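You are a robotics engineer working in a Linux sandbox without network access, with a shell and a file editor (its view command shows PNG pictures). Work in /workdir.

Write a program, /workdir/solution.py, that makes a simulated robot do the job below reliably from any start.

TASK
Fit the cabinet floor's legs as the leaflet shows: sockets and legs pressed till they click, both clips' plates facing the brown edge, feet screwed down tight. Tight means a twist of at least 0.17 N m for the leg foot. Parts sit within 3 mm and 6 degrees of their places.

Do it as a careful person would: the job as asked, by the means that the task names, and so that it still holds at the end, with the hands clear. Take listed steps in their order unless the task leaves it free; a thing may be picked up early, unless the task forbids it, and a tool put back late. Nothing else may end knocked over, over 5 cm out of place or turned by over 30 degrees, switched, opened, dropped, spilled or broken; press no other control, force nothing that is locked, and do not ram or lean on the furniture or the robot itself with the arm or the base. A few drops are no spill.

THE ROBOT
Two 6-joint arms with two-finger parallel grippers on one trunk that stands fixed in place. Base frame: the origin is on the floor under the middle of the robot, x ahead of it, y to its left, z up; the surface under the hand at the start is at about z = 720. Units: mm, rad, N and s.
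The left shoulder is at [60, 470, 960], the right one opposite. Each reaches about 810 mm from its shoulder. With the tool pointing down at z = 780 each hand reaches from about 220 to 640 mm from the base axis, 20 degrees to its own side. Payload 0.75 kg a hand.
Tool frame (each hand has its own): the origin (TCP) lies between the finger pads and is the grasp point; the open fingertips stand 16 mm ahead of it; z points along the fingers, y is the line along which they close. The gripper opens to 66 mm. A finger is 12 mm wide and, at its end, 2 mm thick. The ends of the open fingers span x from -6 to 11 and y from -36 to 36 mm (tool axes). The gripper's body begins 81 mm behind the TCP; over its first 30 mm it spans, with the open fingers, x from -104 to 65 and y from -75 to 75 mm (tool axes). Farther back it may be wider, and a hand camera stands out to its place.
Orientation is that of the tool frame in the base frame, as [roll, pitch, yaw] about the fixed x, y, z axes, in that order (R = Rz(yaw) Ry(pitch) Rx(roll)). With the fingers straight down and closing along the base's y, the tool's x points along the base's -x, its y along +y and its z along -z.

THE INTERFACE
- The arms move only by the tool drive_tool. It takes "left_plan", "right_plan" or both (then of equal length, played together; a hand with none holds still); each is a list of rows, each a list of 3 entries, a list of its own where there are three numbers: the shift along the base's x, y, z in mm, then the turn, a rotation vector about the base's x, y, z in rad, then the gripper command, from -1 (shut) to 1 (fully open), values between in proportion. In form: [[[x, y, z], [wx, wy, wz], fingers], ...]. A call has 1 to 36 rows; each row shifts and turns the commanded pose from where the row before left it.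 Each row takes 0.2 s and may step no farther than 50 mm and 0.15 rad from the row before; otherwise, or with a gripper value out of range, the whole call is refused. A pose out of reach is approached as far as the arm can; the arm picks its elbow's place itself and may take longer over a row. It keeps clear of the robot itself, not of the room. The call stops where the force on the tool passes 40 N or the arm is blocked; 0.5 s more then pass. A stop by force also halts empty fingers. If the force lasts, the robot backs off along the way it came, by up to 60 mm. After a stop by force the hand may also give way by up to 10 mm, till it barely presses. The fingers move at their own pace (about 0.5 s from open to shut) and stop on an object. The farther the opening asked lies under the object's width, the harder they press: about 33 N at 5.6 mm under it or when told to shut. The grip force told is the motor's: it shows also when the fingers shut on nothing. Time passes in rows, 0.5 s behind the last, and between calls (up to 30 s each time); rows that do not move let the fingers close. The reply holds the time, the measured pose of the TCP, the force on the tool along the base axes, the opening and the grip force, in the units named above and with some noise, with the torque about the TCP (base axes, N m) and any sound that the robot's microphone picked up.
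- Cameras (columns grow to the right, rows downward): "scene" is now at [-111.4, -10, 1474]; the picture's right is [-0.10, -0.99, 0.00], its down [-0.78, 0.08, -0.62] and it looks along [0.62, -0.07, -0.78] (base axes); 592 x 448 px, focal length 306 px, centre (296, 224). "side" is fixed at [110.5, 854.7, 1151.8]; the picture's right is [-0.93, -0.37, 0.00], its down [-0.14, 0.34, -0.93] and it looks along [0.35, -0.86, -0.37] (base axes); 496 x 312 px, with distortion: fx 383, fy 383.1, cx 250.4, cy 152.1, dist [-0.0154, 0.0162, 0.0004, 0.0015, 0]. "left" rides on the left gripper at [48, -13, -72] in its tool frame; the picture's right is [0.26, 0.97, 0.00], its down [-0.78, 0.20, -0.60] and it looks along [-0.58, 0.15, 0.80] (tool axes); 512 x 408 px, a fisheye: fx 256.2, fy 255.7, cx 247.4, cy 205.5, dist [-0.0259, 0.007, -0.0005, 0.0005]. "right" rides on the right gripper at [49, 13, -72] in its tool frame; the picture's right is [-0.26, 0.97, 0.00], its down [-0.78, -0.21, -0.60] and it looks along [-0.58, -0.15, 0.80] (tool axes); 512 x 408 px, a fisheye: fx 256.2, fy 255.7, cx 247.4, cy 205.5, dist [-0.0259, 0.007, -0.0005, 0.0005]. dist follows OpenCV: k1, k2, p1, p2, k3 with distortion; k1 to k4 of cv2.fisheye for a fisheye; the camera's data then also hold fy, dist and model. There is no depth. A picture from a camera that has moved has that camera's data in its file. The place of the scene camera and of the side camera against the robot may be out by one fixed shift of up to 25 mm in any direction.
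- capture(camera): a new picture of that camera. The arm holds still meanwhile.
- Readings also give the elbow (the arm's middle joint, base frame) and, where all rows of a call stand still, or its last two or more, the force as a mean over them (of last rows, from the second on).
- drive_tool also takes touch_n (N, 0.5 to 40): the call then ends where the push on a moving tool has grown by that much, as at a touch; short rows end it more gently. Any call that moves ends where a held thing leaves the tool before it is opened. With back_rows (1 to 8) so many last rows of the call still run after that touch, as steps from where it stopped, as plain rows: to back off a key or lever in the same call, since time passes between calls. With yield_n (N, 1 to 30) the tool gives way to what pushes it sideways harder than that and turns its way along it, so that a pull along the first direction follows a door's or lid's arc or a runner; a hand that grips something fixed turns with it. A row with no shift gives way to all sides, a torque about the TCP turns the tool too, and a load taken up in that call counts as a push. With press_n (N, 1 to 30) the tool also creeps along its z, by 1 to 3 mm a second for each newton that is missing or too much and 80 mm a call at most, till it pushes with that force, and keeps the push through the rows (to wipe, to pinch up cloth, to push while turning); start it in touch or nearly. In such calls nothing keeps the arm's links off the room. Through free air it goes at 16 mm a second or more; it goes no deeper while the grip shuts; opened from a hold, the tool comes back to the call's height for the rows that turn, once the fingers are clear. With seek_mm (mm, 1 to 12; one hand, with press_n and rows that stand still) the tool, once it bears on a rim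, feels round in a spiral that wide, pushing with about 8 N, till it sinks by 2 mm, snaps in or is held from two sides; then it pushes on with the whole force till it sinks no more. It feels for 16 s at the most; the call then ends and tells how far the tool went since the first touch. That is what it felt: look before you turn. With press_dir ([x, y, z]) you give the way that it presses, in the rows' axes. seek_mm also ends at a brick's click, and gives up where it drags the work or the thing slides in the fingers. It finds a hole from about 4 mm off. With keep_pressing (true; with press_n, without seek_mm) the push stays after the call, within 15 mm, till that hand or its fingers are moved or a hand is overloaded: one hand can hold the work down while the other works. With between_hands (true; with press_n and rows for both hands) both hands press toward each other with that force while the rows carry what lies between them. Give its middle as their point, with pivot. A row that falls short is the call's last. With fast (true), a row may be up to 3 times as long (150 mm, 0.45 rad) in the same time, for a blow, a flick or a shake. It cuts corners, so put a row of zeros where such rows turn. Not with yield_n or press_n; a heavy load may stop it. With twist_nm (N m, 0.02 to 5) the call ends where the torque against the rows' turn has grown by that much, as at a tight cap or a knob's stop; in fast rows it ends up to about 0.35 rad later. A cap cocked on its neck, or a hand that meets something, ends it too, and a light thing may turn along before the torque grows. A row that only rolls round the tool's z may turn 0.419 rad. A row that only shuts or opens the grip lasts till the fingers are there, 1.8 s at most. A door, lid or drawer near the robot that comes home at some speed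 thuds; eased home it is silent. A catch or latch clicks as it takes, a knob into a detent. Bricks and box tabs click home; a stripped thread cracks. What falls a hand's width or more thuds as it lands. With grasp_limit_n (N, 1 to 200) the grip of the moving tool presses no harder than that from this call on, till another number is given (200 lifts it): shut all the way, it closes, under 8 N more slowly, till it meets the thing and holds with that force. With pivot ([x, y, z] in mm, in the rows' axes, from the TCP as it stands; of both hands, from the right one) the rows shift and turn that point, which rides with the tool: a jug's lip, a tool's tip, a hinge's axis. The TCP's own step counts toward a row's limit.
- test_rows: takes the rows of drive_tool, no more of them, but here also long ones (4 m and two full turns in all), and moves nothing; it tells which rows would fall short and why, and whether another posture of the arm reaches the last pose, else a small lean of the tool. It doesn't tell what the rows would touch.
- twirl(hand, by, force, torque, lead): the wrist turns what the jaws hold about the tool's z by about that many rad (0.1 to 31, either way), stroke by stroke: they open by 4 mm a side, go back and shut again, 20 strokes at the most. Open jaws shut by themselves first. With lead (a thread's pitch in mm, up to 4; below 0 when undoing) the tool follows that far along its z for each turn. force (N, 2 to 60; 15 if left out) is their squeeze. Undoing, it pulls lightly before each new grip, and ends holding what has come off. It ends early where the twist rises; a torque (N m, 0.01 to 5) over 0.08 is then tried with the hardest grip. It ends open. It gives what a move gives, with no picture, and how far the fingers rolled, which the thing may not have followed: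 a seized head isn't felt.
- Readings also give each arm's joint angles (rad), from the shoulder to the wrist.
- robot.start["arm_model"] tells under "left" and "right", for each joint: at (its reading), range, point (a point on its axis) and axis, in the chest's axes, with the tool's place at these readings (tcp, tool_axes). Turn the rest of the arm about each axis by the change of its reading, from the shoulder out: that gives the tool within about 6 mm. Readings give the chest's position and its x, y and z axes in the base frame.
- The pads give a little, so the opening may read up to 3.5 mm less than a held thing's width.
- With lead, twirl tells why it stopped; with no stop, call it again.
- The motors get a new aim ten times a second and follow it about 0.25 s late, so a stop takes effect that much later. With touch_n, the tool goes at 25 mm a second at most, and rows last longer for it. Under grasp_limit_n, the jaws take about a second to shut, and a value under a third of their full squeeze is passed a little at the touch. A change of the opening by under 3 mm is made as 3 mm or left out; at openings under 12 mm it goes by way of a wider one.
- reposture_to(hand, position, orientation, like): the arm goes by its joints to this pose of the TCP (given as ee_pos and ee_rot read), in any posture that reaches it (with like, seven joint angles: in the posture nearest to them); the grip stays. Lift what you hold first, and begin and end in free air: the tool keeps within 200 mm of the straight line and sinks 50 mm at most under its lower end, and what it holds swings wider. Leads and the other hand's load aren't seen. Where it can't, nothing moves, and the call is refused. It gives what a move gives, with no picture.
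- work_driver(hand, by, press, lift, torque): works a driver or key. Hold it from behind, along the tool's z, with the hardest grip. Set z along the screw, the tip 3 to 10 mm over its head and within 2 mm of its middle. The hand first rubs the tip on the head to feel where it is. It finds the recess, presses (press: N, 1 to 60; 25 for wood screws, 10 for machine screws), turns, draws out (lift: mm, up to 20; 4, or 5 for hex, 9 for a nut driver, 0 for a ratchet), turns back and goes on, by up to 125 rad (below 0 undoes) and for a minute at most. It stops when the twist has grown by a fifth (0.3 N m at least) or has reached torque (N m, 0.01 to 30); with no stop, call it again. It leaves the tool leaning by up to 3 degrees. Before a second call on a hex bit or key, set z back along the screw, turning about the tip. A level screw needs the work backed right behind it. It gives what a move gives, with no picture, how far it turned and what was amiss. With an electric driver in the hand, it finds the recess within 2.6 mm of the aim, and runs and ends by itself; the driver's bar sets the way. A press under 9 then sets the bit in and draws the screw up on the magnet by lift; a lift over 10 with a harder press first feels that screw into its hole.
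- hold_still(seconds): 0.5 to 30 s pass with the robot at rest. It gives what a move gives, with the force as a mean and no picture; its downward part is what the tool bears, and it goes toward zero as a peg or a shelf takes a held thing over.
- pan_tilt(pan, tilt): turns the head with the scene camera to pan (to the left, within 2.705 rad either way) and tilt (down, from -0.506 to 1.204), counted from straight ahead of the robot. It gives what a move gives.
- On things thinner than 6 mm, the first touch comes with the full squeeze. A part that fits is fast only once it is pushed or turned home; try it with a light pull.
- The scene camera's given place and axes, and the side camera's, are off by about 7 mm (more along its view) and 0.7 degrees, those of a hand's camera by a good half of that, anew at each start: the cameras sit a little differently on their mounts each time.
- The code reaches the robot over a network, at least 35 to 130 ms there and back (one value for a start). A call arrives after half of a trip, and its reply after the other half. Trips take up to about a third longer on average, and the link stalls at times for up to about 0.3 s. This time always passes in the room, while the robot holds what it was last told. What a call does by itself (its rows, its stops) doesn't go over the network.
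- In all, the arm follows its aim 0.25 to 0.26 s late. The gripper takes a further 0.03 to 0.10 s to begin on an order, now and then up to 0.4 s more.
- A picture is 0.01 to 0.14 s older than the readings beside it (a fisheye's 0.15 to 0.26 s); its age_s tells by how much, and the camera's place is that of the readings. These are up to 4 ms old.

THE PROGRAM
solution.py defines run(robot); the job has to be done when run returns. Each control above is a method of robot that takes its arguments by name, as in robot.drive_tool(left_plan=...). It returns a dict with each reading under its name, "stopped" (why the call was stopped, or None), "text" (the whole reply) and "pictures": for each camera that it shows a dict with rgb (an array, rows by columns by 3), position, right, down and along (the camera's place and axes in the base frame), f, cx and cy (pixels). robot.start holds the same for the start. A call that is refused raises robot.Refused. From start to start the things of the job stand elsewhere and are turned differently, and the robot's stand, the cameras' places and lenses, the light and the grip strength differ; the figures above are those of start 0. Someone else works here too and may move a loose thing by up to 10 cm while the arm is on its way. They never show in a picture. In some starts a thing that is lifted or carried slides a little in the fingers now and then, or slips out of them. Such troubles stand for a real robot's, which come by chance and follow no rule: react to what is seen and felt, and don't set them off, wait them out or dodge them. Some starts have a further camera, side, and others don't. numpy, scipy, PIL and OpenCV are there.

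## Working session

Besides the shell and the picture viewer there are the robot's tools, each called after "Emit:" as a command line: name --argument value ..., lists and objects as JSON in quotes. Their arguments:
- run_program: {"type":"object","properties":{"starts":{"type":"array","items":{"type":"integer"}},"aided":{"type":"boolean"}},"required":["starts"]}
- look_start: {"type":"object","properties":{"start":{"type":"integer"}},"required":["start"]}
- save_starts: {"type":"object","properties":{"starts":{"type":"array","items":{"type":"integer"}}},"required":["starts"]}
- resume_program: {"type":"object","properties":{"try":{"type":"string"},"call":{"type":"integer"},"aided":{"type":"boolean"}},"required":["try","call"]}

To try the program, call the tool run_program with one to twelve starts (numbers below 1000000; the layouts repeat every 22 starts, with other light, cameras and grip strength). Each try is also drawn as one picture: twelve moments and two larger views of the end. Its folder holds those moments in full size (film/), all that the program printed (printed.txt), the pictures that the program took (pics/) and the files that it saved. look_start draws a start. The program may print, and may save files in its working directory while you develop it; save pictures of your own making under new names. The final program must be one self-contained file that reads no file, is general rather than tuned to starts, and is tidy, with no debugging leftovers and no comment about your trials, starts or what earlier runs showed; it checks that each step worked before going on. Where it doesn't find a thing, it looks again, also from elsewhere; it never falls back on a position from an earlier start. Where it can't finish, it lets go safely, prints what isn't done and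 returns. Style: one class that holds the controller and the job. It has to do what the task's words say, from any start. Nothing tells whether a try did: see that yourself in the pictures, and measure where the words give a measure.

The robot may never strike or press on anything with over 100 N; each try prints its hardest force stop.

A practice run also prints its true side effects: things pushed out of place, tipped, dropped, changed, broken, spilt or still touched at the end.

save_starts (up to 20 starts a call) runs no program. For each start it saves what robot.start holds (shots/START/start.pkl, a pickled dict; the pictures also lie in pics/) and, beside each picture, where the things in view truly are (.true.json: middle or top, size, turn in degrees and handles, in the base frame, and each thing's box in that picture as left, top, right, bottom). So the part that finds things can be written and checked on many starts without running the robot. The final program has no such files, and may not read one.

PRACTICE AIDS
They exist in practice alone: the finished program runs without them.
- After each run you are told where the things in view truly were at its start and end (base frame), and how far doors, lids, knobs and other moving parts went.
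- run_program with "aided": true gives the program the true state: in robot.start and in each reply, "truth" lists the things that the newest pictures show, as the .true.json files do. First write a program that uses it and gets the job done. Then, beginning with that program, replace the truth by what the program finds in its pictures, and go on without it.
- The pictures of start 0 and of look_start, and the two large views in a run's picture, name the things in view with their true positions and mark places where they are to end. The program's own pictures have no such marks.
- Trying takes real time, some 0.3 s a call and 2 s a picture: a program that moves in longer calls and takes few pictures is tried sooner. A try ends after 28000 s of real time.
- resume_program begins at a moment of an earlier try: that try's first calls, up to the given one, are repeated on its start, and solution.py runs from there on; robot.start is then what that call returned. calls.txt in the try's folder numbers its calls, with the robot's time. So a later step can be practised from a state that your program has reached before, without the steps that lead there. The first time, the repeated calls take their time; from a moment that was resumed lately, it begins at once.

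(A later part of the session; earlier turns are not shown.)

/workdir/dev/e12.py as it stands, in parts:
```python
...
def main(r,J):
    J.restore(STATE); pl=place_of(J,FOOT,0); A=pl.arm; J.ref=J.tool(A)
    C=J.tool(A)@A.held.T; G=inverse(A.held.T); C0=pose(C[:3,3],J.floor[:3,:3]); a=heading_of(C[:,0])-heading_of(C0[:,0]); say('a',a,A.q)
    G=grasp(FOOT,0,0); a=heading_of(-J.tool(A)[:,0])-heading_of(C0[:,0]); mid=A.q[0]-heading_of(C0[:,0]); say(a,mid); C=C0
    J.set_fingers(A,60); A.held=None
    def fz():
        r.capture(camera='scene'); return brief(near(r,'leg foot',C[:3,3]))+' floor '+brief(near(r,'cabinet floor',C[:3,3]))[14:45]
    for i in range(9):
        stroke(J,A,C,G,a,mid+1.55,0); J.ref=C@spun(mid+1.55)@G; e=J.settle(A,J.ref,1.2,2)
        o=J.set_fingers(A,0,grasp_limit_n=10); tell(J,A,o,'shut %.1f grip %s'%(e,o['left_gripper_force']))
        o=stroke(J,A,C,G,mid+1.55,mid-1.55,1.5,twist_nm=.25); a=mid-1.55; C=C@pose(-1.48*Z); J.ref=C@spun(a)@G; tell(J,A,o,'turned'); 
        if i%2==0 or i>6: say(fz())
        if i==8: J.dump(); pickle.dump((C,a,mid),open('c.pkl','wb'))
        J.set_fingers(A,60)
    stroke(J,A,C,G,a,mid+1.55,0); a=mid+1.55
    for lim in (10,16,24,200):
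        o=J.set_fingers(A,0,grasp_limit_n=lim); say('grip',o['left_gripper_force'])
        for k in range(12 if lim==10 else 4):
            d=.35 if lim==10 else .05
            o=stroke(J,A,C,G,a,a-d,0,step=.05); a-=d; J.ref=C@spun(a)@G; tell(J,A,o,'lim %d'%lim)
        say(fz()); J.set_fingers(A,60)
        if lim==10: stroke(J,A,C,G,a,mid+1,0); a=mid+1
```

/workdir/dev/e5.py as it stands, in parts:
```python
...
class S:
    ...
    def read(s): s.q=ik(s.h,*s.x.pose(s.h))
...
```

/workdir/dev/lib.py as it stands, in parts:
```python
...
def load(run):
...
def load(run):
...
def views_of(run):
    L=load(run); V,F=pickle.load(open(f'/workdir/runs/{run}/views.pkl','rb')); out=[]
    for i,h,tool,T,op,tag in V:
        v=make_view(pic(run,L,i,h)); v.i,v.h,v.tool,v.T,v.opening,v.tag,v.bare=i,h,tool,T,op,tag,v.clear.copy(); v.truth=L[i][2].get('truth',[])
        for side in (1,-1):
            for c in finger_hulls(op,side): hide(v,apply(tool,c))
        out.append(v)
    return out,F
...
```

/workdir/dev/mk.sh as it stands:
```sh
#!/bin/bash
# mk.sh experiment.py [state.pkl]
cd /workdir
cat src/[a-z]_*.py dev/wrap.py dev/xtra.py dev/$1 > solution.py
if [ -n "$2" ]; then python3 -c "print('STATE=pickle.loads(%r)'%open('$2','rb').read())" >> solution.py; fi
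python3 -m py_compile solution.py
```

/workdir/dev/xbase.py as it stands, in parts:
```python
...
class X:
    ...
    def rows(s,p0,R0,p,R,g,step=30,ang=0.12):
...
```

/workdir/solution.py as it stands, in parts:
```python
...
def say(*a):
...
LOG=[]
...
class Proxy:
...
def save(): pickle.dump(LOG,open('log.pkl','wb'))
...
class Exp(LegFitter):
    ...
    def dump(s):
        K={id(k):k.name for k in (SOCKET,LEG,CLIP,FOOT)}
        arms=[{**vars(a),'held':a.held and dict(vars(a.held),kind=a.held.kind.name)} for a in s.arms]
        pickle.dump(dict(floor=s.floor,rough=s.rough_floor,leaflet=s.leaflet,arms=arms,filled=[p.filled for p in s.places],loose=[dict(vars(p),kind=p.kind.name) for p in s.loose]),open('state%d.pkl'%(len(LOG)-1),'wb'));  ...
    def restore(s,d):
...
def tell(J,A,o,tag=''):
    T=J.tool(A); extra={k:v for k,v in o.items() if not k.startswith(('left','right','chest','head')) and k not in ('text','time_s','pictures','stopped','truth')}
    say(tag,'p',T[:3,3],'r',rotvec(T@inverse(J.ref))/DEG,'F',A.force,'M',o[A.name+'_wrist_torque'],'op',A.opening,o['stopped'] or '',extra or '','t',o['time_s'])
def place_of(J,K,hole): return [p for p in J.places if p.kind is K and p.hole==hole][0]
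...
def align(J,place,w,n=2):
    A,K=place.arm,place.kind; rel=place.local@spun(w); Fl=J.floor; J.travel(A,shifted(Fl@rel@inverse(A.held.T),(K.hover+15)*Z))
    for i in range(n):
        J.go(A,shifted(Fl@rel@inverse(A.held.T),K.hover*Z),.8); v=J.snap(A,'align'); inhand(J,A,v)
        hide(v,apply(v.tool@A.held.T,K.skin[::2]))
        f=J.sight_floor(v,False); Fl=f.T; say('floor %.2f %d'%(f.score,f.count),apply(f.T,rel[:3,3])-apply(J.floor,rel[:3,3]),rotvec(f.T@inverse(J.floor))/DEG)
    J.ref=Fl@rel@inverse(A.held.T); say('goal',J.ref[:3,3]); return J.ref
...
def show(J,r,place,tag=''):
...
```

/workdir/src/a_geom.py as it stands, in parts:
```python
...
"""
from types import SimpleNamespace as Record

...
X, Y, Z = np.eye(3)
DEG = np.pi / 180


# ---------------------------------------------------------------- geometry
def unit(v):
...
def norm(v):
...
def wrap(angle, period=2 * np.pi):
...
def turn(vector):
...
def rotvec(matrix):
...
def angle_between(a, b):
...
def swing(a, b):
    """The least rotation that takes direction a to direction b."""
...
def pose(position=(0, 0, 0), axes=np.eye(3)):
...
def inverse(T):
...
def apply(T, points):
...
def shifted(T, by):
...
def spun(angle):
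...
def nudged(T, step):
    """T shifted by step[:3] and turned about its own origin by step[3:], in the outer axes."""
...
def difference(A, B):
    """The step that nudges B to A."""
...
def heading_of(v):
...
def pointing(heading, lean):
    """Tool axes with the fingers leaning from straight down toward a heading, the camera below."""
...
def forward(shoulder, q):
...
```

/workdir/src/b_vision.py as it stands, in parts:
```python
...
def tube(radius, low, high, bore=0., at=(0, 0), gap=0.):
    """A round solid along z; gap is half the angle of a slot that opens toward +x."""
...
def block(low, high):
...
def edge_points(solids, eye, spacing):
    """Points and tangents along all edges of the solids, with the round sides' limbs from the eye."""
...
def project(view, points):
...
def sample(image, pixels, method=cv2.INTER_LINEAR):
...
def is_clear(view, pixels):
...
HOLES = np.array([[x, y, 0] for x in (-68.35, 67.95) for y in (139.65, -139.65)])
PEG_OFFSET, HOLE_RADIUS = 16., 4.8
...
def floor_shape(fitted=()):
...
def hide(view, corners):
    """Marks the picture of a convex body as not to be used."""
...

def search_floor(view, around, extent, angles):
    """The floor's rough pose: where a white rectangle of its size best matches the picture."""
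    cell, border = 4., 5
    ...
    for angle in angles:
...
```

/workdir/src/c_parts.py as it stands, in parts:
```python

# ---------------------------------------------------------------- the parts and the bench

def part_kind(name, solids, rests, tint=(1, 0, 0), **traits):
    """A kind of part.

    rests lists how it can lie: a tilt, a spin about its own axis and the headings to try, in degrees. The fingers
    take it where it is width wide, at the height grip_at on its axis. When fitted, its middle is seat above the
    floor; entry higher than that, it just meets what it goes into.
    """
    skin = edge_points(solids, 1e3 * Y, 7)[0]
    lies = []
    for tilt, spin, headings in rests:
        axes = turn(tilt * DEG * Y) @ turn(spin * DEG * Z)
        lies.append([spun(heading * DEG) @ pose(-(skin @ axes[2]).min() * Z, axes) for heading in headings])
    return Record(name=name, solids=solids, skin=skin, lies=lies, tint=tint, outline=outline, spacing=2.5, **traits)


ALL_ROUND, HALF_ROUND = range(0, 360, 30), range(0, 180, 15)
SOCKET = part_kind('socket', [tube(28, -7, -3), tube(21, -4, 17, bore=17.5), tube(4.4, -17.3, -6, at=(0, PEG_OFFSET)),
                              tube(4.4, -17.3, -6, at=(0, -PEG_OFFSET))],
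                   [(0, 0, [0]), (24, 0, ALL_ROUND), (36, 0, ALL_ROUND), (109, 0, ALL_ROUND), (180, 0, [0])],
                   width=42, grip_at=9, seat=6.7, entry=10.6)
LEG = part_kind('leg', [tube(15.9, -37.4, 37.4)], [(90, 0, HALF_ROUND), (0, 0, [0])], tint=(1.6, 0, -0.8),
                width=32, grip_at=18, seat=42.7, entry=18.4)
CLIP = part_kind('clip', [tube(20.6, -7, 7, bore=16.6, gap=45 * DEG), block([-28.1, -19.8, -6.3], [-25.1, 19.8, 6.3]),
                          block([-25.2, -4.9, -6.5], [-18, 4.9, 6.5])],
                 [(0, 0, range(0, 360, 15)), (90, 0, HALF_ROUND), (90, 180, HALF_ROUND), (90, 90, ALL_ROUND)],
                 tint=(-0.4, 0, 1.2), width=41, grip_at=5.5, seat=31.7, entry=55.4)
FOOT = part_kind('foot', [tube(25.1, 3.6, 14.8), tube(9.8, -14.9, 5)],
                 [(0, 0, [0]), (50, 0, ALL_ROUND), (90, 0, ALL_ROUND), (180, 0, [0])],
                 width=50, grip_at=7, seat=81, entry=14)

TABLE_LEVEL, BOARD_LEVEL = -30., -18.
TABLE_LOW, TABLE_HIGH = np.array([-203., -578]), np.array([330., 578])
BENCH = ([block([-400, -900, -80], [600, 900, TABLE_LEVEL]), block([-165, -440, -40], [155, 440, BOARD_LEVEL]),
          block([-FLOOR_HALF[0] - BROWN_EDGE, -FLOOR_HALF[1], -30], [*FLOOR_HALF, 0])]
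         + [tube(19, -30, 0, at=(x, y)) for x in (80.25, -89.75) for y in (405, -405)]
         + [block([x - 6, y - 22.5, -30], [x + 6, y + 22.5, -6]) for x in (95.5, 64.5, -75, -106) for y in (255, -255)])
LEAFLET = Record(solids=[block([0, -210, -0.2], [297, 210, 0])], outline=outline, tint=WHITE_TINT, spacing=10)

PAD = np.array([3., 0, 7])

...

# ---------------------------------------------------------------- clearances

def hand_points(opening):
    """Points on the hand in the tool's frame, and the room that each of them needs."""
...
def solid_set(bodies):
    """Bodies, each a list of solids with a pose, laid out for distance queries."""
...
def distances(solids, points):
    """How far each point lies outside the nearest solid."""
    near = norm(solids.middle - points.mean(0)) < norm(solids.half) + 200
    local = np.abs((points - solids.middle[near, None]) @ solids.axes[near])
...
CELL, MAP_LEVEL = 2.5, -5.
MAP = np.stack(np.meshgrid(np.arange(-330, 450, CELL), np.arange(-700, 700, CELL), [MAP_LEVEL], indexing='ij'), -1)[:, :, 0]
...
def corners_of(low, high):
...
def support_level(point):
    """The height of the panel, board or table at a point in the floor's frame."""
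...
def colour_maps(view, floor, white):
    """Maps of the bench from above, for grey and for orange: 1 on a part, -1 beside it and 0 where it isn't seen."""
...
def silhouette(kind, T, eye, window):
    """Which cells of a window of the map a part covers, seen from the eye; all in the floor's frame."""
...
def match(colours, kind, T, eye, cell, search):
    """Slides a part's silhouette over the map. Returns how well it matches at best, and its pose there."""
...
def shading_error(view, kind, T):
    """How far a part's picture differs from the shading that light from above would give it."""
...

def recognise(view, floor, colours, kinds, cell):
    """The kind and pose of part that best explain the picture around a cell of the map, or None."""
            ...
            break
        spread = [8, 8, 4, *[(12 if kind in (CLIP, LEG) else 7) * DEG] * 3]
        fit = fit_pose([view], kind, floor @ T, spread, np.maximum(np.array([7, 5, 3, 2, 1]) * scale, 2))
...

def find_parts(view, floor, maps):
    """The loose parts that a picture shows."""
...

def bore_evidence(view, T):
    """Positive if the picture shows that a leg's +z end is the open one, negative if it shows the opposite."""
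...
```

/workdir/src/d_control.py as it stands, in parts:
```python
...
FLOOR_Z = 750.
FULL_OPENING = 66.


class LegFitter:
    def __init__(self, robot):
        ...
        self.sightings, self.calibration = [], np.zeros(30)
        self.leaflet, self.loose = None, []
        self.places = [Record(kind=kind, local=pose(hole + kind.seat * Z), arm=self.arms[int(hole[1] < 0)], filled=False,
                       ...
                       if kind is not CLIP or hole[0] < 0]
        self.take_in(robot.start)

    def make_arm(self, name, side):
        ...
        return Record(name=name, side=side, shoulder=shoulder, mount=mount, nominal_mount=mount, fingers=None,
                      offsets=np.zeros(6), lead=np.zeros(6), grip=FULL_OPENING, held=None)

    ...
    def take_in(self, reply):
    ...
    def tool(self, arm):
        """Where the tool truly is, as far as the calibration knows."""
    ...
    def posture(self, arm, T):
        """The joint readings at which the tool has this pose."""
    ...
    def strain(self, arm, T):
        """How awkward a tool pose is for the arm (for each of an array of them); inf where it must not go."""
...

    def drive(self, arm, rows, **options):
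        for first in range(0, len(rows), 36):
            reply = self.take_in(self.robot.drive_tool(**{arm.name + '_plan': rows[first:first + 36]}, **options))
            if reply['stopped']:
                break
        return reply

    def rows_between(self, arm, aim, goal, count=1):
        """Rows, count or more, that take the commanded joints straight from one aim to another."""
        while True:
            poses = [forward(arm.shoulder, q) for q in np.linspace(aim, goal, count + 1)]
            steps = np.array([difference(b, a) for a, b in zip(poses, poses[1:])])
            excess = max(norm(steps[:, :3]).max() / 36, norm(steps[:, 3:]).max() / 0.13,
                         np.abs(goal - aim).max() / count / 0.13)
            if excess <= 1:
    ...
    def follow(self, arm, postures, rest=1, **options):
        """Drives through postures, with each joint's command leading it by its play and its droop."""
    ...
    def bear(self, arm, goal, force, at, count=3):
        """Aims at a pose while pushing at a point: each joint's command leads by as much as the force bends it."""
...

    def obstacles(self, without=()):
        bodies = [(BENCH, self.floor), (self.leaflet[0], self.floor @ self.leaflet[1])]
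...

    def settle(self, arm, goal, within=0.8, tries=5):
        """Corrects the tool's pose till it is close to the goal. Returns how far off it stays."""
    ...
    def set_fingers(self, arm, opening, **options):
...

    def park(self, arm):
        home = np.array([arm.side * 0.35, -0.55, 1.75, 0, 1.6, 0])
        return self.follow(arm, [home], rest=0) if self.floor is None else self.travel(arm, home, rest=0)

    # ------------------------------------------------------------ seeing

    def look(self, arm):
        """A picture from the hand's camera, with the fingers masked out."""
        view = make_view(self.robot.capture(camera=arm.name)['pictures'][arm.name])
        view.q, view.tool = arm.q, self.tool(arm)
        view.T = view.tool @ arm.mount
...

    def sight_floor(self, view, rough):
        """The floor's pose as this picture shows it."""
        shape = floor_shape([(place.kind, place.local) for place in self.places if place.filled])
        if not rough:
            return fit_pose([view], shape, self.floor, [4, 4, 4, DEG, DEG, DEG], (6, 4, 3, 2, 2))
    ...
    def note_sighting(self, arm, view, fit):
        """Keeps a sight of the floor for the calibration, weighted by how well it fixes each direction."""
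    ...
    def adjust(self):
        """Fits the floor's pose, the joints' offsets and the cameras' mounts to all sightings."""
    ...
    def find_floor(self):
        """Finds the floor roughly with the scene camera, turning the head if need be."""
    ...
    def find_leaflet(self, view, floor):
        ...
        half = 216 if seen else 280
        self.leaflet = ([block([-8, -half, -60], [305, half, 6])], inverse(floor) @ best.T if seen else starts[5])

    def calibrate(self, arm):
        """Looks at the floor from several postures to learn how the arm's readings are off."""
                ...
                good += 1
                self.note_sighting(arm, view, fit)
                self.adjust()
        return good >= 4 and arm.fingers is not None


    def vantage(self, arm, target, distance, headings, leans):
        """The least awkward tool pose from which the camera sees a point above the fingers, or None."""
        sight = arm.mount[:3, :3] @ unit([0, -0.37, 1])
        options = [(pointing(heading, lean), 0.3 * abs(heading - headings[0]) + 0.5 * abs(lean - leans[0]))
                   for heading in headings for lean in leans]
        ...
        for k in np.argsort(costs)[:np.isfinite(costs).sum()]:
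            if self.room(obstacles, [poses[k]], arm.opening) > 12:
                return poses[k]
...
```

View /workdir/tmp/a.png

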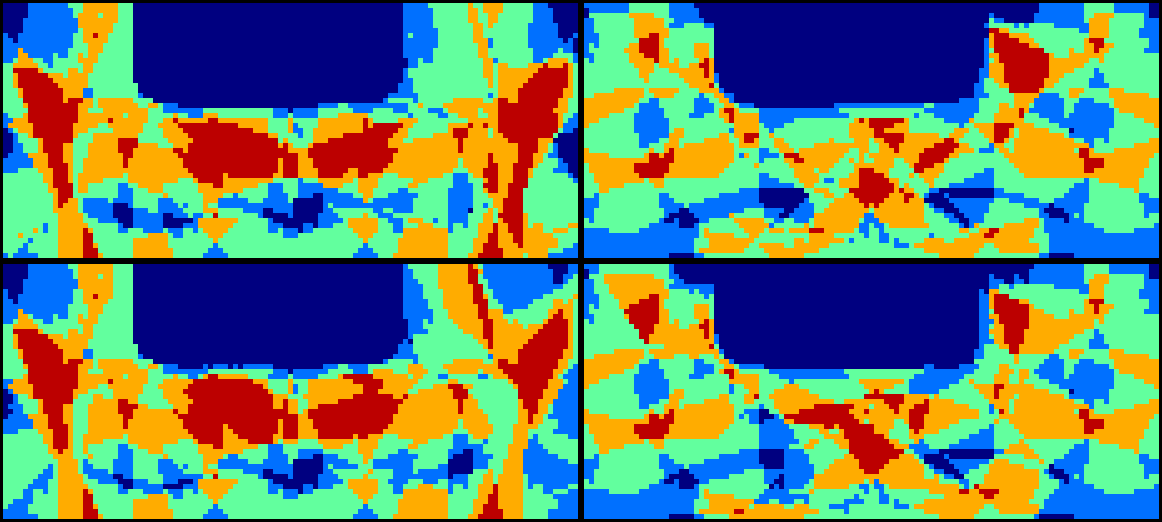

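```bash
cd /workdir; python3 - <<'E'
p='src/c_parts.py'; s=open(p).read()
head='''
# ---------------------------------------------------------------- the parts and the bench

PAD = np.array([3., 0, 7])
ALL_ROUND, HALF_ROUND, FINE_ROUND = range(0, 360, 30), range(0, 180, 15), range(0, 360, 15)


def grasp(height, spin, lean):
    """The tool's pose in a part's frame, with the middle of the pads at a height on the part's axis."""
    axes = pointing(spin, lean)
    return pose(height * Z - axes @ PAD, axes)


def resting(skin, axes):
    """The pose in which a part with these axes touches a level surface at the origin."""
    return pose(-(skin @ axes[2]).min() * Z, axes)


def part_kind(name, solids, rests, grips, tint=(1, 0, 0), spins=FINE_ROUND, **traits):
    """A kind of part; angles are in degrees.

    rests: how it can lie, as a tilt, a spin about its own axis and the headings to try.
    grips: where the fingers can take it, as its width there, the height on its axis and the tool's leans.
    puts: tilts at which it can be let go on the floor, each with the tilt at which it then comes to rest.
    fits: the spins at which it fits its place. seat: how high its middle then is above the floor.
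    entry: how much higher than that it first meets what it goes into.
    """
    skin = edge_points(solids, 1e3 * Y, 7)[0]
    lies = [[spun(heading * DEG) @ resting(skin, turn(tilt * DEG * Y) @ turn(spin * DEG * Z)) for heading in headings]
            for tilt, spin, headings in rests]
    ways = [(grasp(height, spin * DEG, lean * DEG), width, 0.4 * (lean < 0) + (lean / traits['easy_lean']) ** 2)
            for width, height, leans in grips for lean in sorted({*leans, *(-lean for lean in leans)}) for spin in spins]
    grasps = Record(**dict(zip(('T', 'width', 'cost'), map(np.array, zip(*ways)))))
    return Record(name=name, solids=solids, skin=skin, lies=lies, grasps=grasps, tint=tint, outline=outline, spacing=2.5,
                  **traits)


SOCKET = part_kind(
    'socket', [tube(28, -7, -3), tube(21, -4, 17, bore=17.5), tube(4.4, -17.3, -6, at=(0, PEG_OFFSET)),
               tube(4.4, -17.3, -6, at=(0, -PEG_OFFSET))],
    rests=[(0, 0, [0]), (24, 0, ALL_ROUND), (36, 0, ALL_ROUND), (109, 0, ALL_ROUND), (180, 0, [0])],
    grips=[(42, 9, range(0, 71, 10)), (56, -5, range(90, 161, 10))], easy_lean=60,
    puts=[(0, 0), (30, 30), (105, 109)], fits=(0, 180), seat=6.7, entry=10.6)
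LEG = part_kind(
    'leg', [tube(15.9, -37.4, 37.4)], tint=(1.6, 0, -0.8), rests=[(90, 0, HALF_ROUND), (0, 0, [0])],
    grips=[(32, 18, range(0, 71, 5)), (32, 0, range(60, 121, 10)), (32, -18, range(125, 151, 10))], easy_lean=200,
    puts=[(90, 90)], fits=FINE_ROUND, seat=42.7, entry=18.4)
CLIP = part_kind(
    'clip', [tube(20.6, -7, 7, bore=16.6, gap=45 * DEG), block([-28.1, -19.8, -6.3], [-25.1, 19.8, 6.3]),
             block([-25.2, -4.9, -6.5], [-18, 4.9, 6.5])], tint=(-0.4, 0, 1.2),
    rests=[(0, 0, FINE_ROUND), (90, 0, HALF_ROUND), (90, 180, HALF_ROUND), (90, 90, ALL_ROUND)],
    grips=[(41, 5, range(0, 71, 10))], spins=(-15, 0, 15, 165, 180, 195), easy_lean=35,
    puts=[(0, 0), (25, 0)], fits=(0,), seat=31.7, entry=55.4)
FOOT = part_kind(
    'foot', [tube(25.1, 3.6, 14.8), tube(9.8, -14.9, 5)],
    rests=[(0, 0, [0]), (50, 0, ALL_ROUND), (90, 0, ALL_ROUND), (180, 0, [0])],
    grips=[(50, 8, range(0, 91, 10)), (50, 2.5, range(120, 146, 5))], easy_lean=90,
    puts=[(0, 0), (50, 50), (70, 50), (76, 50)], fits=FINE_ROUND, seat=81, entry=14)
KINDS = (SOCKET, LEG, CLIP, FOOT)

'''
bench=s[s.index("TABLE_LEVEL, BOARD"):s.index("PAD = np")].rstrip()+"\n\n\n"
rest=s[s.index("# ---------------------------------------------------------------- clearances"):]
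s=head+bench+rest
s=s.replace("near = norm(solids.middle - points.mean(0)) < norm(solids.half) + 200","middle = points.mean(0)\n    near = norm(solids.middle - middle) < norm(solids.half) + norm(points - middle).max() + 40")
old=s[s.index("def recognise"):s.index("def find_parts")]
new='''def appraise(view, floor, colours, cell, kind, start, level):
    """Fits a part to the picture from a rough pose on the bench and judges how well it explains what is seen."""
    eye = apply(inverse(floor), view.T[:3, 3])
    scale = view.focal[0] / norm(start[:3, 3] - eye)
    spread = [8, 8, 4, *[(12 if kind in (CLIP, LEG) else 7) * DEG] * 3]
    fit = fit_pose([view], kind, floor @ start, spread, np.maximum(np.array([7, 5, 3, 2, 1]) * scale, 2))
    T = inverse(floor) @ fit.T
    cover = match(colours, kind, T, eye, cell, 1)[0]
    if cover < 0.4 or fit.score < 0.3:
        return None
    height = T[2, 3] + (kind.skin @ T[2, :3]).min() - level
    tilt = angle_between(T[:3, 2], Z)
    oddness = min(abs(tilt - angle_between(lies[0][:3, 2], Z)) for lies in kind.lies) if kind is FOOT else 0
    merit = cover + fit.score + fit.agrees.sum() / 330 - (height / 25) ** 2 - (oddness / (35 * DEG)) ** 2
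    if kind is not CLIP:
        merit -= 2.5 * shading_error(view, kind, fit.T)
    shown = is_clear(view, project(view, apply(fit.T, kind.skin * 1.1))).mean()
    return Record(kind=kind, T=fit.T, merit=merit, quality=(merit + 0.3 * min(scale, 1.5)) * shown ** 3, known=0.)


def recognise(view, floor, colours, kinds, cell):
    """The kind and pose of part that best explain the picture around a cell of the map, or None."""
    eye, spot = apply(inverse(floor), view.T[:3, 3]), MAP[cell]

    def on_sight_line(z):
        return eye + (spot - eye) * (z - eye[2]) / (spot[2] - eye[2])

    def best_of(starts):
        parts = [appraise(view, floor, colours, cell, kind, T, level) for kind, T in starts]
        return max(filter(None, parts), key=lambda part: part.merit, default=None)

    level, guesses = support_level(on_sight_line(support_level(spot) + 15)), []
    for kind in kinds:
        for lies in kind.lies:
            tries = [match(colours, kind, pose(on_sight_line(level + T[2, 3]), T[:3, :3]), eye, cell, 9) for T in lies]
            guesses += [(cover, kind, T) for cover, T in sorted(tries, key=lambda found: -found[0])[:3]]
    guesses.sort(key=lambda guess: -guess[0])
    part = best_of((kind, T) for cover, kind, T in guesses[:12] if cover > max(0.25, guesses[0][0] - 0.35))
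    if part is None or part.quality < 0.7:
        return part
    sways = [np.r_[0, 0, 0, axis * 15 * DEG] for axis in (0 * X, X, -X, Y, -Y)]
    return best_of((part.kind, nudged(inverse(floor) @ part.T, sway)) for sway in sways) or part


'''
s=s.replace(old,new)
s=s.replace("kind in (CLIP, LEG)","kind is CLIP or kind is LEG")
s=s.replace("def bore_evidence",'''def is_gone(view, floor, maps, part):
    """Whether the picture shows bare bench where a part should be."""
    eye, middle = apply(inverse(floor), [view.T[:3, 3], part.T[:3, 3]])
    if norm(middle - eye) > min(430, 2.5 * (eye[2] - middle[2])):
        return False
    cell = np.round((eye + (middle - eye) * (MAP_LEVEL - eye[2]) / (middle[2] - eye[2]) - MAP[0, 0])[:2] / CELL).astype(int)
    window = tuple(slice(max(c - 25, 0), c + 26) for c in cell)
    inside = silhouette(part.kind, inverse(floor) @ part.T, eye, window)
    return (maps[part.kind is CLIP][window] * inside).sum() < -0.55 * inside.sum()


def bore_evidence''')
open(p,'w').write(s)

p='src/d_control.py'; s=open(p).read()
s=s.replace("FULL_OPENING = 66.\n",'''FULL_OPENING, STAND_OFF = 66., 55.
WELL_SEEN, SURE = 1.15, 0.45
PITCH, TIGHT = 3., 0.27
HOME = np.array([0.35, -0.55, 1.75, 0, 1.6, 0])
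SURVEYS = (((-150, 100, 0), (-150, 400, 0), (-80, 520, 90), (130, 500, 90), (170, 330, 0), (0, 400, -90), (0, 250, -90),
            (20, 90, 0)),
           ((40, 60, -45), (-170, 40, 0), (-170, 250, 20), (-130, 470, 0), (20, 520, 0), (0, 330, 0), (190, 470, 0),
            (170, 270, -60)))
SPARE_SPOTS = [np.array([x, y, 0.]) for x in (-65, -15, 35) for y in (-80, -40, 0, 40, 80)]
''')
old=s[s.index("        self.leaflet, self.loose"):s.index("        self.take_in(robot.start)")]
s=s.replace(old,'''        self.leaflet, self.loose, self.last_seen = None, [], []
        self.places = [Record(kind=kind, hole=hole, local=pose(HOLES[hole] + kind.seat * Z), arm=self.arms[hole % 2],
                              filled=False, done=False)
                       for kind in KINDS for hole in (3, 1, 2, 0) if kind is not CLIP or HOLES[hole, 0] < 0]
''')
s=s.replace("grip=FULL_OPENING, held=None)","grip=FULL_OPENING, held=None, parked=False, whites=[])")
old=s[s.index("    def drive(self"):s.index("    def rows_between")]
s=s.replace(old,'''    def drive(self, arm, rows, **options):
        arm.parked = False
        for first in range(0, len(rows), 36):
            before = self.tool(arm)
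            reply = self.take_in(self.robot.drive_tool(**{arm.name + '_plan': rows[first:first + 36]}, **options))
            if arm.held and (arm.opening < arm.held.width - 8 or 'left the tool' in (reply['stopped'] or '')):
                self.last_seen, name = [self.tool(arm)[:3, 3], before[:3, 3]], arm.held.kind.name
                arm.held, arm.lead = None, np.zeros(6)
                raise RuntimeError(f'the {name} slipped out of the fingers')
            if reply['stopped']:
                break
        return reply

''')
old=s[s.index("    def obstacles(self"):s.index("    def settle(self")]
s=s.replace(old,'''    def glide(self, arm, goal, rest=1):
        return self.follow(arm, self.line(arm, goal), rest)

    def obstacles(self, without=None):
        bodies = [(BENCH, self.floor), ([self.leaflet.solid], self.floor @ self.leaflet.local)]
        bodies += [(place.kind.solids, self.floor @ place.local) for place in self.places if place.filled]
        return solid_set(bodies + [(part.kind.solids, part.T) for part in self.loose if part is not without])

    def room(self, obstacles, poses, opening, load=None):
        """The spare room around the hand, and what it holds, at each of some tool poses."""
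        points, needed = hand_points(opening)
        if load is not None:
            points = np.r_[points, apply(load.T, load.kind.skin)]
            needed = np.r_[needed, np.zeros(len(load.kind.skin))]
        poses = np.asarray(poses)
        placed = points @ poses[:, :3, :3].transpose(0, 2, 1) + poses[:, None, :3, 3]
        return np.concatenate([(distances(obstacles, batch.reshape(-1, 3)).reshape(len(batch), -1) - needed).min(1)
                               for batch in np.array_split(placed, len(placed) // 12 + 1)])

    def travel(self, arm, goal, rest=2):
        """Goes to a pose in the open, lifting the arm at the shoulder no more than the way needs."""
        ends = np.array([arm.q, goal if np.ndim(goal) == 1 else self.posture(arm, goal)])
        obstacles, best = self.obstacles(), (-np.inf, None)

        def tools(postures):
            return [forward(arm.shoulder, q + arm.offsets) for q in postures]

        def room_at(postures):
            return self.room(obstacles, tools(postures), max(arm.opening, arm.grip), arm.held).min()

        where = np.array([T[:3, 3] - arm.shoulder for T in tools(ends)])
        wanted = np.array([min(room_at([q]) - 1, 18) for q in ends])
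        for rise in (0, 25, 50, 75, 100, 130, 170, 220):
            lifted = ends.copy()
            lifted[:, 1] -= np.maximum(where[:, 2].min() + rise - where[:, 2], 0) / norm(where[:, :2])
            count = int(np.abs(lifted[1] - lifted[0]) @ [500, 500, 400, 150, 200, 100] / 20) + 2
            spare = min(room_at(np.linspace(ends[0], lifted[0], 6)) - wanted[0],
                        room_at(np.linspace(ends[1], lifted[1], 6)) - wanted[1],
                        room_at(np.linspace(*lifted, count)) - (wanted.min() if count < 5 else 16))
            if spare > best[0]:
                best = spare, lifted
            if spare >= 0:
                break
        way = [q for q, end in zip(best[1], ends) if norm(q - end) > 0.01 for _ in range(2)]
        if self.follow(arm, way + [ends[1]], rest)['stopped']:
            raise RuntimeError(f'the {arm.name} arm was stopped on its way')

''')
old=s[s.index("    def park(self"):s.index("    # ------------------------------------------------------------ seeing")]
s=s.replace(old,'''    def park(self, arm):
        if not arm.parked:
            home, arm.grip = HOME * [arm.side, 1, 1, 1, 1, 1], FULL_OPENING
            self.follow(arm, [home], rest=0) if self.floor is None else self.travel(arm, home, rest=0)
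            arm.parked = True

    def other(self, arm):
        return self.arms[arm.side > 0]

''')
s=s.replace("self.leaflet = ([block([-8, -half, -60], [305, half, 6])], inverse(floor) @ best.T if seen else starts[5])",
 "self.leaflet = Record(solid=block([-8, -half, -60], [305, half, 6]),\n                              local=inverse(floor) @ best.T if seen else starts[5])")
s=s.replace('''                self.note_sighting(arm, view, fit)
                self.adjust()
''','''                self.note_sighting(arm, view, fit)
                self.adjust()
                arm.whites.append(white_of(view, fit.T))
''')
s=s.replace("if self.room(obstacles, [poses[k]], arm.opening) > 12:","if self.room(obstacles, [poses[k]], FULL_OPENING)[0] > 12:")
open(p,'w').write(s)
p='src/b_vision.py'; s=open(p).read()
s=s.replace("def search_floor",'''def white_of(view, floor):
    """The camera's colour cast, as the logarithm of the colour that it gives the floor's white face."""
    pixels = project(view, apply(floor, np.c_[np.argwhere(np.ones((11, 19))) * 20 - [100, 180], np.zeros(209)]))
    tones = np.log(sample(view.rgb, pixels[is_clear(view, pixels)]) + 8)
    return np.median(tones - tones[:, 1:2], 0)


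def search_floor''')
open(p,'w').write(s)
E
cat > src/e_stock.py <<'E'

    # ------------------------------------------------------------ keeping track of the loose parts

    def take_stock(self, arm):
        """Takes a picture and brings the list of loose parts up to date with it."""
        view = self.look(arm)
        sheet = apply(self.leaflet.local, corners_of(self.leaflet.solid.low * [1, 1, 0], self.leaflet.solid.high))
        hide(view, apply(self.floor, np.r_[sheet, sheet * [1, 1, 0] + TABLE_LEVEL * Z]))
        for place in self.places:
            if place.filled:
                hide(view, apply(self.floor @ place.local, place.kind.skin[::3] * 1.15))
        maps = colour_maps(view, self.floor, np.median(arm.whites, 0))
        found = find_parts(view, self.floor, maps)
        self.loose = [part for part in self.loose if not is_gone(view, self.floor, maps, part)
                      or any(norm(part.T[:3, 3] - new.T[:3, 3]) < 25 for new in found)]
        for new in found:
            part = min(self.loose, key=lambda old: norm(old.T[:3, 3] - new.T[:3, 3]), default=None)
            if part is None or norm(part.T[:3, 3] - new.T[:3, 3]) > 30:
                part = Record(**vars(new))
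                self.loose.append(part)
            self.merge(part, new)
            if part.kind is LEG and new.kind is LEG and new.quality > 0.9:
                self.note_open_end(part, bore_evidence(view, new.T) * np.sign(new.T[:3, 2] @ part.T[:3, 2]))
        return view

    def merge(self, part, new):
        """Takes a new sight of a part over if it is the better one, keeping what is known of the way round it lies."""
        T = new.T
        if new.kind is CLIP and T[2, 2] < 0 or new.kind is LEG and T[:3, 2] @ part.T[:3, 2] < 0:
            T = T @ FLIP
        same = (new.kind is part.kind and norm(T[:3, 3] - part.T[:3, 3]) < 15
                and angle_between(T[:3, 2], part.T[:3, 2]) < 42 * DEG)
        if same and new.kind is not CLIP and (part.known or new.kind is not SOCKET):
            T = pose(T[:3, 3], swing(part.T[:3, 2], T[:3, 2]) @ part.T[:3, :3])
        if new.quality >= part.quality:
            part.kind, part.T, part.quality, part.known = new.kind, T, new.quality, part.known * same

    def note_open_end(self, leg, evidence):
        leg.known += evidence
        if leg.known < 0:
            leg.T, leg.known = leg.T @ FLIP, -leg.known

    def look_at(self, target, distance, headings, leans=(0, -15, 15, 30, 45)):
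        """Takes stock from a view of a point, with the hand that is better placed for it."""
        for arm in sorted(self.arms, key=lambda arm: norm(arm.shoulder - target)):
            goal = self.vantage(arm, target, distance, np.array(headings), np.array(leans) * DEG)
            if goal is not None:
                self.park(self.other(arm))
                arm.grip = FULL_OPENING
                self.travel(arm, goal)
                return self.take_stock(arm)
        return None

    def examine(self, part, attempt):
        """Looks closely at a part, at a leg along its length, and from another side at each attempt."""
        if part.kind is LEG and abs(part.T[2, 2]) < 0.7:
            along = heading_of(part.T[:, 2]) + attempt * np.pi
            headings = along + np.array([0, 20, -20, 180, 160, 200, 40, -40, 140, 220]) * DEG
            self.look_at(part.T[:3, 3], 170, headings, (25, 35, 15))
        else:
            self.look_at(part.T[:3, 3], 180, (0, 1.2, -1.2)[attempt % 3] + np.array([0, 30, -30, 60, -60, 90, -90]) * DEG)

    def clear_doubts(self):
        """Looks again at whatever was seen only poorly, and forgets it if it doesn't show."""
        for attempt in range(2):
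            for part in list(self.loose):
                if part.quality < WELL_SEEN and self.is_loose(part):
                    self.examine(part, attempt)
        self.loose = [part for part in self.loose if part.quality > 0.7]

    def is_loose(self, part):
        return any(part is other for other in self.loose)

    def shortfall(self, kinds=KINDS):
        return sum(max(sum(place.kind is kind and not place.filled for place in self.places)
                       - sum(part.kind is kind for part in self.loose), 0) for kind in kinds)

    def search(self, kinds=KINDS, thorough=False):
        """Looks for missing parts: first where they were last seen, then over the whole table from two sets of views."""
        nearby = [(np.r_[point[:2], FLOOR_Z - 10], heading) for heading in (0, -1.2, 1.2) for point in self.last_seen]
        tours = [[(apply(self.floor, [x, y * side, -20]), heading * side * DEG) for side in (1, -1) for x, y, heading in spots]
                 for spots in SURVEYS]
        self.last_seen = []
        for tour in [nearby] + tours:
            for target, heading in tour:
                if not thorough and not self.shortfall(kinds):
                    self.clear_doubts()
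                    if not self.shortfall(kinds):
                        return
                self.look_at(target, 280, heading + np.array([0, 15, -15, 30, -30, 50, -50]) * DEG)
            if tour:
                self.clear_doubts()
                thorough = False
E
cat > src/f_plan.py <<'E'

    # ------------------------------------------------------------ planning

    def effort(self, arm, T, rise):
        """The cost of working at tool poses, from which the hand must also be able to back away and to rise."""
        backed, raised = T @ pose(-STAND_OFF * Z), shifted(T, rise * Z)
        lean, slant = np.arccos(np.clip(-T[..., 2, 2], -1, 1)), np.abs(T[..., 2, 1])
        cost = self.strain(arm, T) + (self.strain(arm, backed) + self.strain(arm, raised)) / 2
        return np.where((lean < 72 * DEG) & (slant < 0.55), cost + (lean / (55 * DEG)) ** 4 + (slant / 0.4) ** 2, np.inf)

    def tightness(self, obstacles, poses, width):
        """The cost of going in along the fingers to each of some tool poses, and the opening to do it with."""
        costs, openings = [], np.minimum(width + np.array([18, 11]), FULL_OPENING)
        for opening, surcharge in zip(openings, (0, 0.5)):
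            room = np.min([self.room(obstacles, poses @ pose(-back * Z), opening) for back in (0, 14, 32, STAND_OFF)], 0)
            costs.append(np.where(room > -1.5, surcharge + 0.1 * np.maximum(4 - room, 0) ** 2, np.inf))
        return np.min(costs, 0), openings[np.argmin(costs, 0)]

    def holds(self, arm, part, wanted):
        """The holds that an arm can take on a loose part, of those wanted, or the one that it has on the part it holds."""
        if part is arm.held:
            return Record(T=inverse(part.T)[None], width=np.array([part.width]), cost=np.zeros(1), opening=np.zeros(1))
        grasps, obstacles = part.kind.grasps, self.obstacles(without=part)
        poses = part.T @ grasps.T
        cost, opening = np.where(wanted, grasps.cost + self.effort(arm, poses, 40), np.inf), np.zeros(len(poses))
        for width in set(grasps.width[np.isfinite(cost)]):
            chosen = np.isfinite(cost) & (grasps.width == width)
            surcharge, opening[chosen] = self.tightness(obstacles, poses[chosen], width)
            cost[chosen] += surcharge
        keep = np.isfinite(cost)
        return Record(T=grasps.T[keep], width=grasps.width[keep], cost=cost[keep], opening=opening[keep])

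    def routes(self, arm, part, holds, goals, costs, limit=150):
        """Yields ways to bring a part to a goal, cheapest first. goals and costs have a row a goal and a column a hold."""
        obstacles, costs = self.obstacles(without=part), costs + holds.cost
        order = np.argsort(costs, axis=None)[:min(np.isfinite(costs).sum(), limit)]
        queue = [(costs.flat[k], k, False) for k in order]
        while queue:
            cost, k, checked = heapq.heappop(queue)
            row, column = np.unravel_index(k, costs.shape)
            if checked:
                yield Record(cost=cost, arm=arm, part=part, grasp=holds.T[column], width=holds.width[column],
                             opening=holds.opening[column], goal=goals[row, column], row=row)
                continue
            cost += self.tightness(obstacles, (goals[row, column] @ holds.T[column])[None], holds.width[column])[0][0]
            if np.isfinite(cost):
                heapq.heappush(queue, (cost, k, True))

    def fitting_costs(self, place, grasps, any_spin=False):
        """The poses in which a part fits a place, and the cost of setting it there with each of some grasps."""
        kind = place.kind
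        goals = np.array([self.floor @ place.local @ spun(spin * DEG) for spin in (FINE_ROUND if any_spin else kind.fits)])
        goals = np.repeat(goals[:, None], len(grasps), 1)
        return goals, self.effort(place.arm, goals @ grasps, kind.entry + 15)

    def plan_fitting(self, part, place):
        """The best way to take a part straight to its place, or None."""
        middle, any_spin = apply(self.floor, place.local[:3, 3]), part.kind is SOCKET and not part.known
        if any(other is not part and norm(other.T[:2, 3] - middle[:2]) < 45 for other in self.loose):
            return None
        holds = self.holds(place.arm, part, np.isfinite(self.fitting_costs(place, part.kind.grasps.T, any_spin)[1].min(0)))
        if not len(holds.T):
            return None
        goals, costs = self.fitting_costs(place, holds.T, any_spin)
        if any_spin:
            costs = costs + 2 * np.isinf(costs).mean(0) + 0.3 * np.isin(FINE_ROUND, SOCKET.fits, invert=True)[:, None]
        return next(self.routes(place.arm, part, holds, goals, costs), None)

    def plan_put(self, arm, part, place):
        """The best way to lay a part on the floor so that it can then be fitted, or at least lies better; or None."""
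        kind, holds = part.kind, self.holds(arm, part, True)
        if not len(holds.T):
            return None
        others = [other.T[:2, 3] for other in self.loose if other is not part]
        others += [apply(self.floor, other.local[:3, 3])[:2] for other in self.places if other.filled]
        spots = [spot for spot in apply(self.floor, SPARE_SPOTS) if all(norm(spot[:2] - other) > 80 for other in others)]
        tilt_now = angle_between((self.tool(arm) @ part.T if part is arm.held else part.T)[:3, 2], Z)
        level = np.array([spun(np.pi / 2 - heading_of(T[:, 1])) for T in holds.T])
        best = None
        for put, rest in kind.puts:
            any_spin = kind is SOCKET and (put > 0 or not part.known)
            onward = kind.grasps.cost + self.fitting_costs(place, kind.grasps.T, any_spin)[1].min(0)
            usable = np.isfinite(onward)
            bases = np.array([pose(spot) @ spun(heading * DEG) for spot in spots for heading in FINE_ROUND]).reshape(-1, 4, 4)
            lying = bases @ resting(kind.skin, turn(rest * DEG * Y))
            onward = (self.effort(place.arm, lying[:, None] @ kind.grasps.T[usable], 40) + onward[usable]).min(1, initial=np.inf)
            onward = np.minimum(onward, 15 + rest / 20 if rest * DEG < tilt_now - 25 * DEG else np.inf)
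            lying, bases, onward = (values[np.isfinite(onward)] for values in (lying, bases, onward))
            spins = [level, level @ spun(np.pi)] if put else [level * 0 + np.eye(4)]
            goals = np.concatenate([(bases @ resting(kind.skin, turn(put * DEG * Y)))[:, None] @ spin for spin in spins])
            costs = self.effort(arm, goals @ holds.T, 40) + np.tile(onward, len(spins))[:, None] + (put - rest) / 30
            tried = set()
            for route in self.routes(arm, part, holds, goals, costs, 400):
                row = route.row % len(bases)
                if best and route.cost >= best.cost or len(tried) >= 8:
                    break
                if row not in tried and (onward[row] >= 15 or self.could_fit(part, lying[row], not any_spin, place)):
                    best = route
                tried.add(row)
        return best

    def could_fit(self, part, T, known, place):
        """Whether a part could be taken straight to its place if it lay at T."""
        loose, moved = self.loose, Record(kind=part.kind, T=T, known=known)
        self.loose = [other for other in loose if other is not part]
        route = self.plan_fitting(moved, place)
        self.loose = loose
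        return route is not None

    def plan_next(self, place):
        """The best loose part for a place and the way to take it: straight there, or else by way of the floor."""
        parts = [part for part in self.loose if part.kind is place.kind]
        routes = [route for route in (self.plan_fitting(part, place) for part in parts) if route]
        if not routes or min(route.cost for route in routes) > 9:
            routes += filter(None, (self.plan_put(arm, part, place) for part in parts for arm in self.arms))
        return min(routes, key=lambda route: route.cost + 2 * getattr(route.part, 'misses', 0), default=None)
E
cat > src/g_job.py <<'E'

    # ------------------------------------------------------------ handling parts

    def pick(self, route):
        """Takes a part. Returns False if it turns out to lie otherwise than the plan assumed."""
        arm, part = route.arm, route.part
        kind, planned = part.kind, part.T
        self.park(self.other(arm))
        arm.grip = route.opening
        self.travel(arm, planned @ route.grasp @ pose(-STAND_OFF * Z))
        part.quality = min(part.quality, 1.)
        view = self.take_stock(arm)
        if not self.is_loose(part) or part.kind is not kind:
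            self.last_seen = [planned[:3, 3]]
            return False
        if kind is SOCKET and not part.known:
            part.T = pose(part.T[:3, 3], swing(planned[:3, 2], part.T[:3, 2]) @ planned[:3, :3])
        fit = fit_pose([view], kind, part.T, [3, 3, 3, 4 * DEG, 4 * DEG, 4 * DEG], (8, 5, 3, 2, 2))
        if fit.score < 0.4:
            part.quality = 0.5
            return False
        part.T, part.quality = fit.T, max(part.quality, WELL_SEEN)
        goal, change = part.T @ route.grasp, difference(part.T, planned)
        if (norm(change[:3]) > 12 or norm(change[3:]) > 12 * DEG or np.isinf(self.strain(arm, goal))
                or self.room(self.obstacles(without=part), [goal, goal @ pose(-15 * Z)], route.opening).min() < -3):
            return False
        self.glide(arm, goal @ pose(-28 * Z))
        self.glide(arm, goal)
        self.settle(arm, goal, 1.1, 3)
        self.set_fingers(arm, 0, grasp_limit_n=200)
        if not route.width - 4.5 < arm.opening < route.width + 2:
            part.quality, part.misses = 0.5, getattr(part, 'misses', 0) + 1
            self.let_go(arm, route.opening)
            return False
        self.loose = [other for other in self.loose if other is not part]
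        arm.held = Record(kind=kind, T=inverse(route.grasp), width=route.width, known=part.known * (kind is LEG))
        self.glide(arm, shifted(self.tool(arm), 40 * Z))
        return True

    def let_go(self, arm, opening, back=STAND_OFF):
        """Opens the fingers and draws the hand back along them."""
        arm.held = None
        self.set_fingers(arm, opening)
        self.glide(arm, self.tool(arm) @ pose(-back * Z), 2)

    def check_hold(self, arm):
        """Takes a picture and finds how the held part lies in the fingers, where it may have slid."""
        view, held = self.look(arm), arm.held
        own = Record(**{**vars(view), 'T': arm.mount})
        spread = [4, 0.8, 4, 1.5 * DEG, 6 * DEG, 1.5 * DEG]
        fit = fit_pose([own], held.kind, held.T, spread, (10, 7, 5, 3, 2, 2))
        if fit.score < 0.6:
            slides = [[x, 0, z, 0, pitch * DEG, 0] for x in (-6, 0, 6) for z in (-6, 0, 6) for pitch in (-15, 0, 15)]
            fit = max([fit] + [fit_pose([own], held.kind, nudged(held.T, np.array(slide)), spread, (12, 8, 5, 3, 2, 2))
                               for slide in slides], key=lambda fit: fit.score)
        if fit.score > 0.3:
            held.T = fit.T
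        hide(view, apply(view.tool @ held.T, held.kind.skin[::2] * 1.04))
        return view

    def put_down(self, route):
        """Lays the held part on the floor."""
        arm, part = route.arm, route.arm.held
        self.travel(arm, shifted(route.goal @ inverse(part.T), 22 * Z))
        self.check_hold(arm)
        goal = route.goal @ inverse(part.T)
        self.glide(arm, shifted(goal, 4 * Z))
        self.settle(arm, shifted(goal, 4 * Z), 1.5, 2)
        self.glide(arm, shifted(goal, -0.5 * Z), 2)
        self.loose.append(Record(kind=part.kind, T=self.tool(arm) @ part.T, quality=0.8, known=part.known))
        self.last_seen = [route.goal[:3, 3]]
        self.let_go(arm, part.width + 14)
        self.take_stock(arm)

    def find_pegs(self, arm):
        """Shows the held socket to the other hand's camera, side on against the white floor, to see where its pegs are."""
        viewer, held, obstacles = self.other(arm), arm.held, self.obstacles()
        self.check_hold(arm)
        spins, best = np.array([spun(spin * DEG) for spin in FINE_ROUND]), (np.inf,)
        for spot, heading, slope in product(SPARE_SPOTS[:10], (90, 70, 50), (40, 55)):
            sight = pointing(arm.side * heading * DEG, slope * DEG)
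            middle = apply(self.floor, spot) - sight[:, 2] * 70 / np.cos(slope * DEG)
            shown = pose(middle, turn(arm.side * heading * DEG * Z) @ turn((82 - slope) * DEG * Y)) @ spins @ inverse(held.T)
            axes = pointing(arm.side * heading * DEG, (slope - 16) * DEG)
            seeing = pose(middle - axes @ (viewer.mount[:3, 3] + 165 * viewer.mount[:3, :3] @ SIGHT), axes)
            costs = self.strain(arm, shown)
            cost = self.strain(viewer, seeing) + np.sort(costs)[5] + (spot[1] / 120) ** 2
            if cost < best[0] and self.room(obstacles, [seeing], FULL_OPENING)[0] > 10:
                best = cost, seeing, shown, costs
        if np.isinf(best[0]):
            raise RuntimeError("the socket can't be shown to the other hand")
        _, seeing, shown, costs = best
        costs = np.where(self.room(obstacles, shown, arm.opening, held) > 10, costs, np.inf)
        preference = 0.3 * np.abs(self.posture(arm, shown)[:, 5] - arm.q[5])
        for attempt in range(4):
            choice = (costs + preference).argmin()
            if np.isinf(costs[choice]):
                break
            self.travel(arm, shown[choice])
            if attempt == 0:
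                self.travel(viewer, seeing)
            view = self.look(viewer)
            pegs = sight_pegs(view, self.tool(arm) @ held.T)
            held.T = held.T @ spun(pegs.spin)
            if pegs.clear and pegs.doubt < 1.2 * DEG:
                held.known = 1.
                break
            line = np.einsum('nij,j->ni', shown[:, :3, :3], held.T[:3, 1])
            askew = np.arccos(np.abs(line @ unit(shown[choice][:3, 3] - view.T[:3, 3])))
            preference, costs[choice] = ((askew - 45 * DEG) / (15 * DEG)) ** 2, np.inf
        self.park(viewer)
        return held.known > 0

    # ------------------------------------------------------------ fitting

    def locate_floor(self, view):
        """The floor's pose as a picture shows it, or as last known. The floor may slide a little as it is worked on."""
        fit = self.sight_floor(view, rough=False)
        if fit.score < 0.6:
            fit = max(fit, fit_pose([view], self.assembly(), self.floor, [10, 10, 3, DEG, DEG, 3 * DEG], (24, 16, 10, 6, 4, 3, 2)),
                      key=lambda fit: fit.score)
        if fit.score < 0.45 or fit.count < 25:
            return self.floor
        slide = difference(fit.T, self.floor) * [1, 1, 0, 0, 0, 1]
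        if fit.score > 0.65 and norm(slide[:2]) + 150 * abs(slide[5]) > 3:
            self.floor = nudged(self.floor, slide)
        return fit.T

    def align(self, place, spin):
        """Hovers over a place, and returns the tool's pose at which the held part would be home."""
        arm, hover = place.arm, (place.kind.entry + 7) * Z
        goal = self.floor @ place.local @ spin @ inverse(arm.held.T)
        for _ in range(4):
            self.glide(arm, shifted(goal, hover), 2)
            floor = self.locate_floor(self.check_hold(arm))
            goal = floor @ place.local @ spin @ inverse(arm.held.T)
            if np.isinf(self.strain(arm, shifted(goal, hover))):
                return None
            change = difference(shifted(goal, hover), self.tool(arm))
            if norm(change[:3]) < 4 and norm(change[3:]) < 2.5 * DEG:
                break
        return goal

    def height_over(self, arm, goal):
        """How far the held part is above where it would be with the tool at a goal."""
        return (self.tool(arm) @ arm.held.T - goal @ arm.held.T)[2, 3]

    def push(self, arm, goal, force):
        """Pushes the held part straight down from where it is, keeping it upright."""
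        part = pose((self.tool(arm) @ arm.held.T)[:3, 3], (goal @ arm.held.T)[:3, :3])
        return self.bear(arm, part @ inverse(arm.held.T), -force * Z, part[:3, 3])

    def insert(self, place, spin):
        """Lowers the held part into its place. Returns the tool's pose at home, or None if the part doesn't go in."""
        arm, kind = place.arm, place.kind
        self.travel(arm, shifted(self.floor @ place.local @ spin @ inverse(arm.held.T), (kind.entry + 24) * Z), 0)
        for offset in ((0, 0), (0, 0), (1, 0), (-1, 0), (0, 1), (0, -1)):
            goal = self.align(place, spin)
            if goal is None:
                break
            goal = shifted(goal, [*offset, 0])
            self.settle(arm, shifted(goal, (kind.entry + 2.5) * Z), 0.75, 7)
            for depth in (0, 2.5, 5):
                self.glide(arm, shifted(goal, (kind.entry - depth) * Z))
            if self.height_over(arm, goal) > kind.entry - 2.7:
                self.push(arm, goal, 4)
            if self.height_over(arm, goal) < kind.entry - 2.5:
                return goal
            self.push(arm, goal, 0)
        self.glide(arm, shifted(self.tool(arm), 25 * Z))
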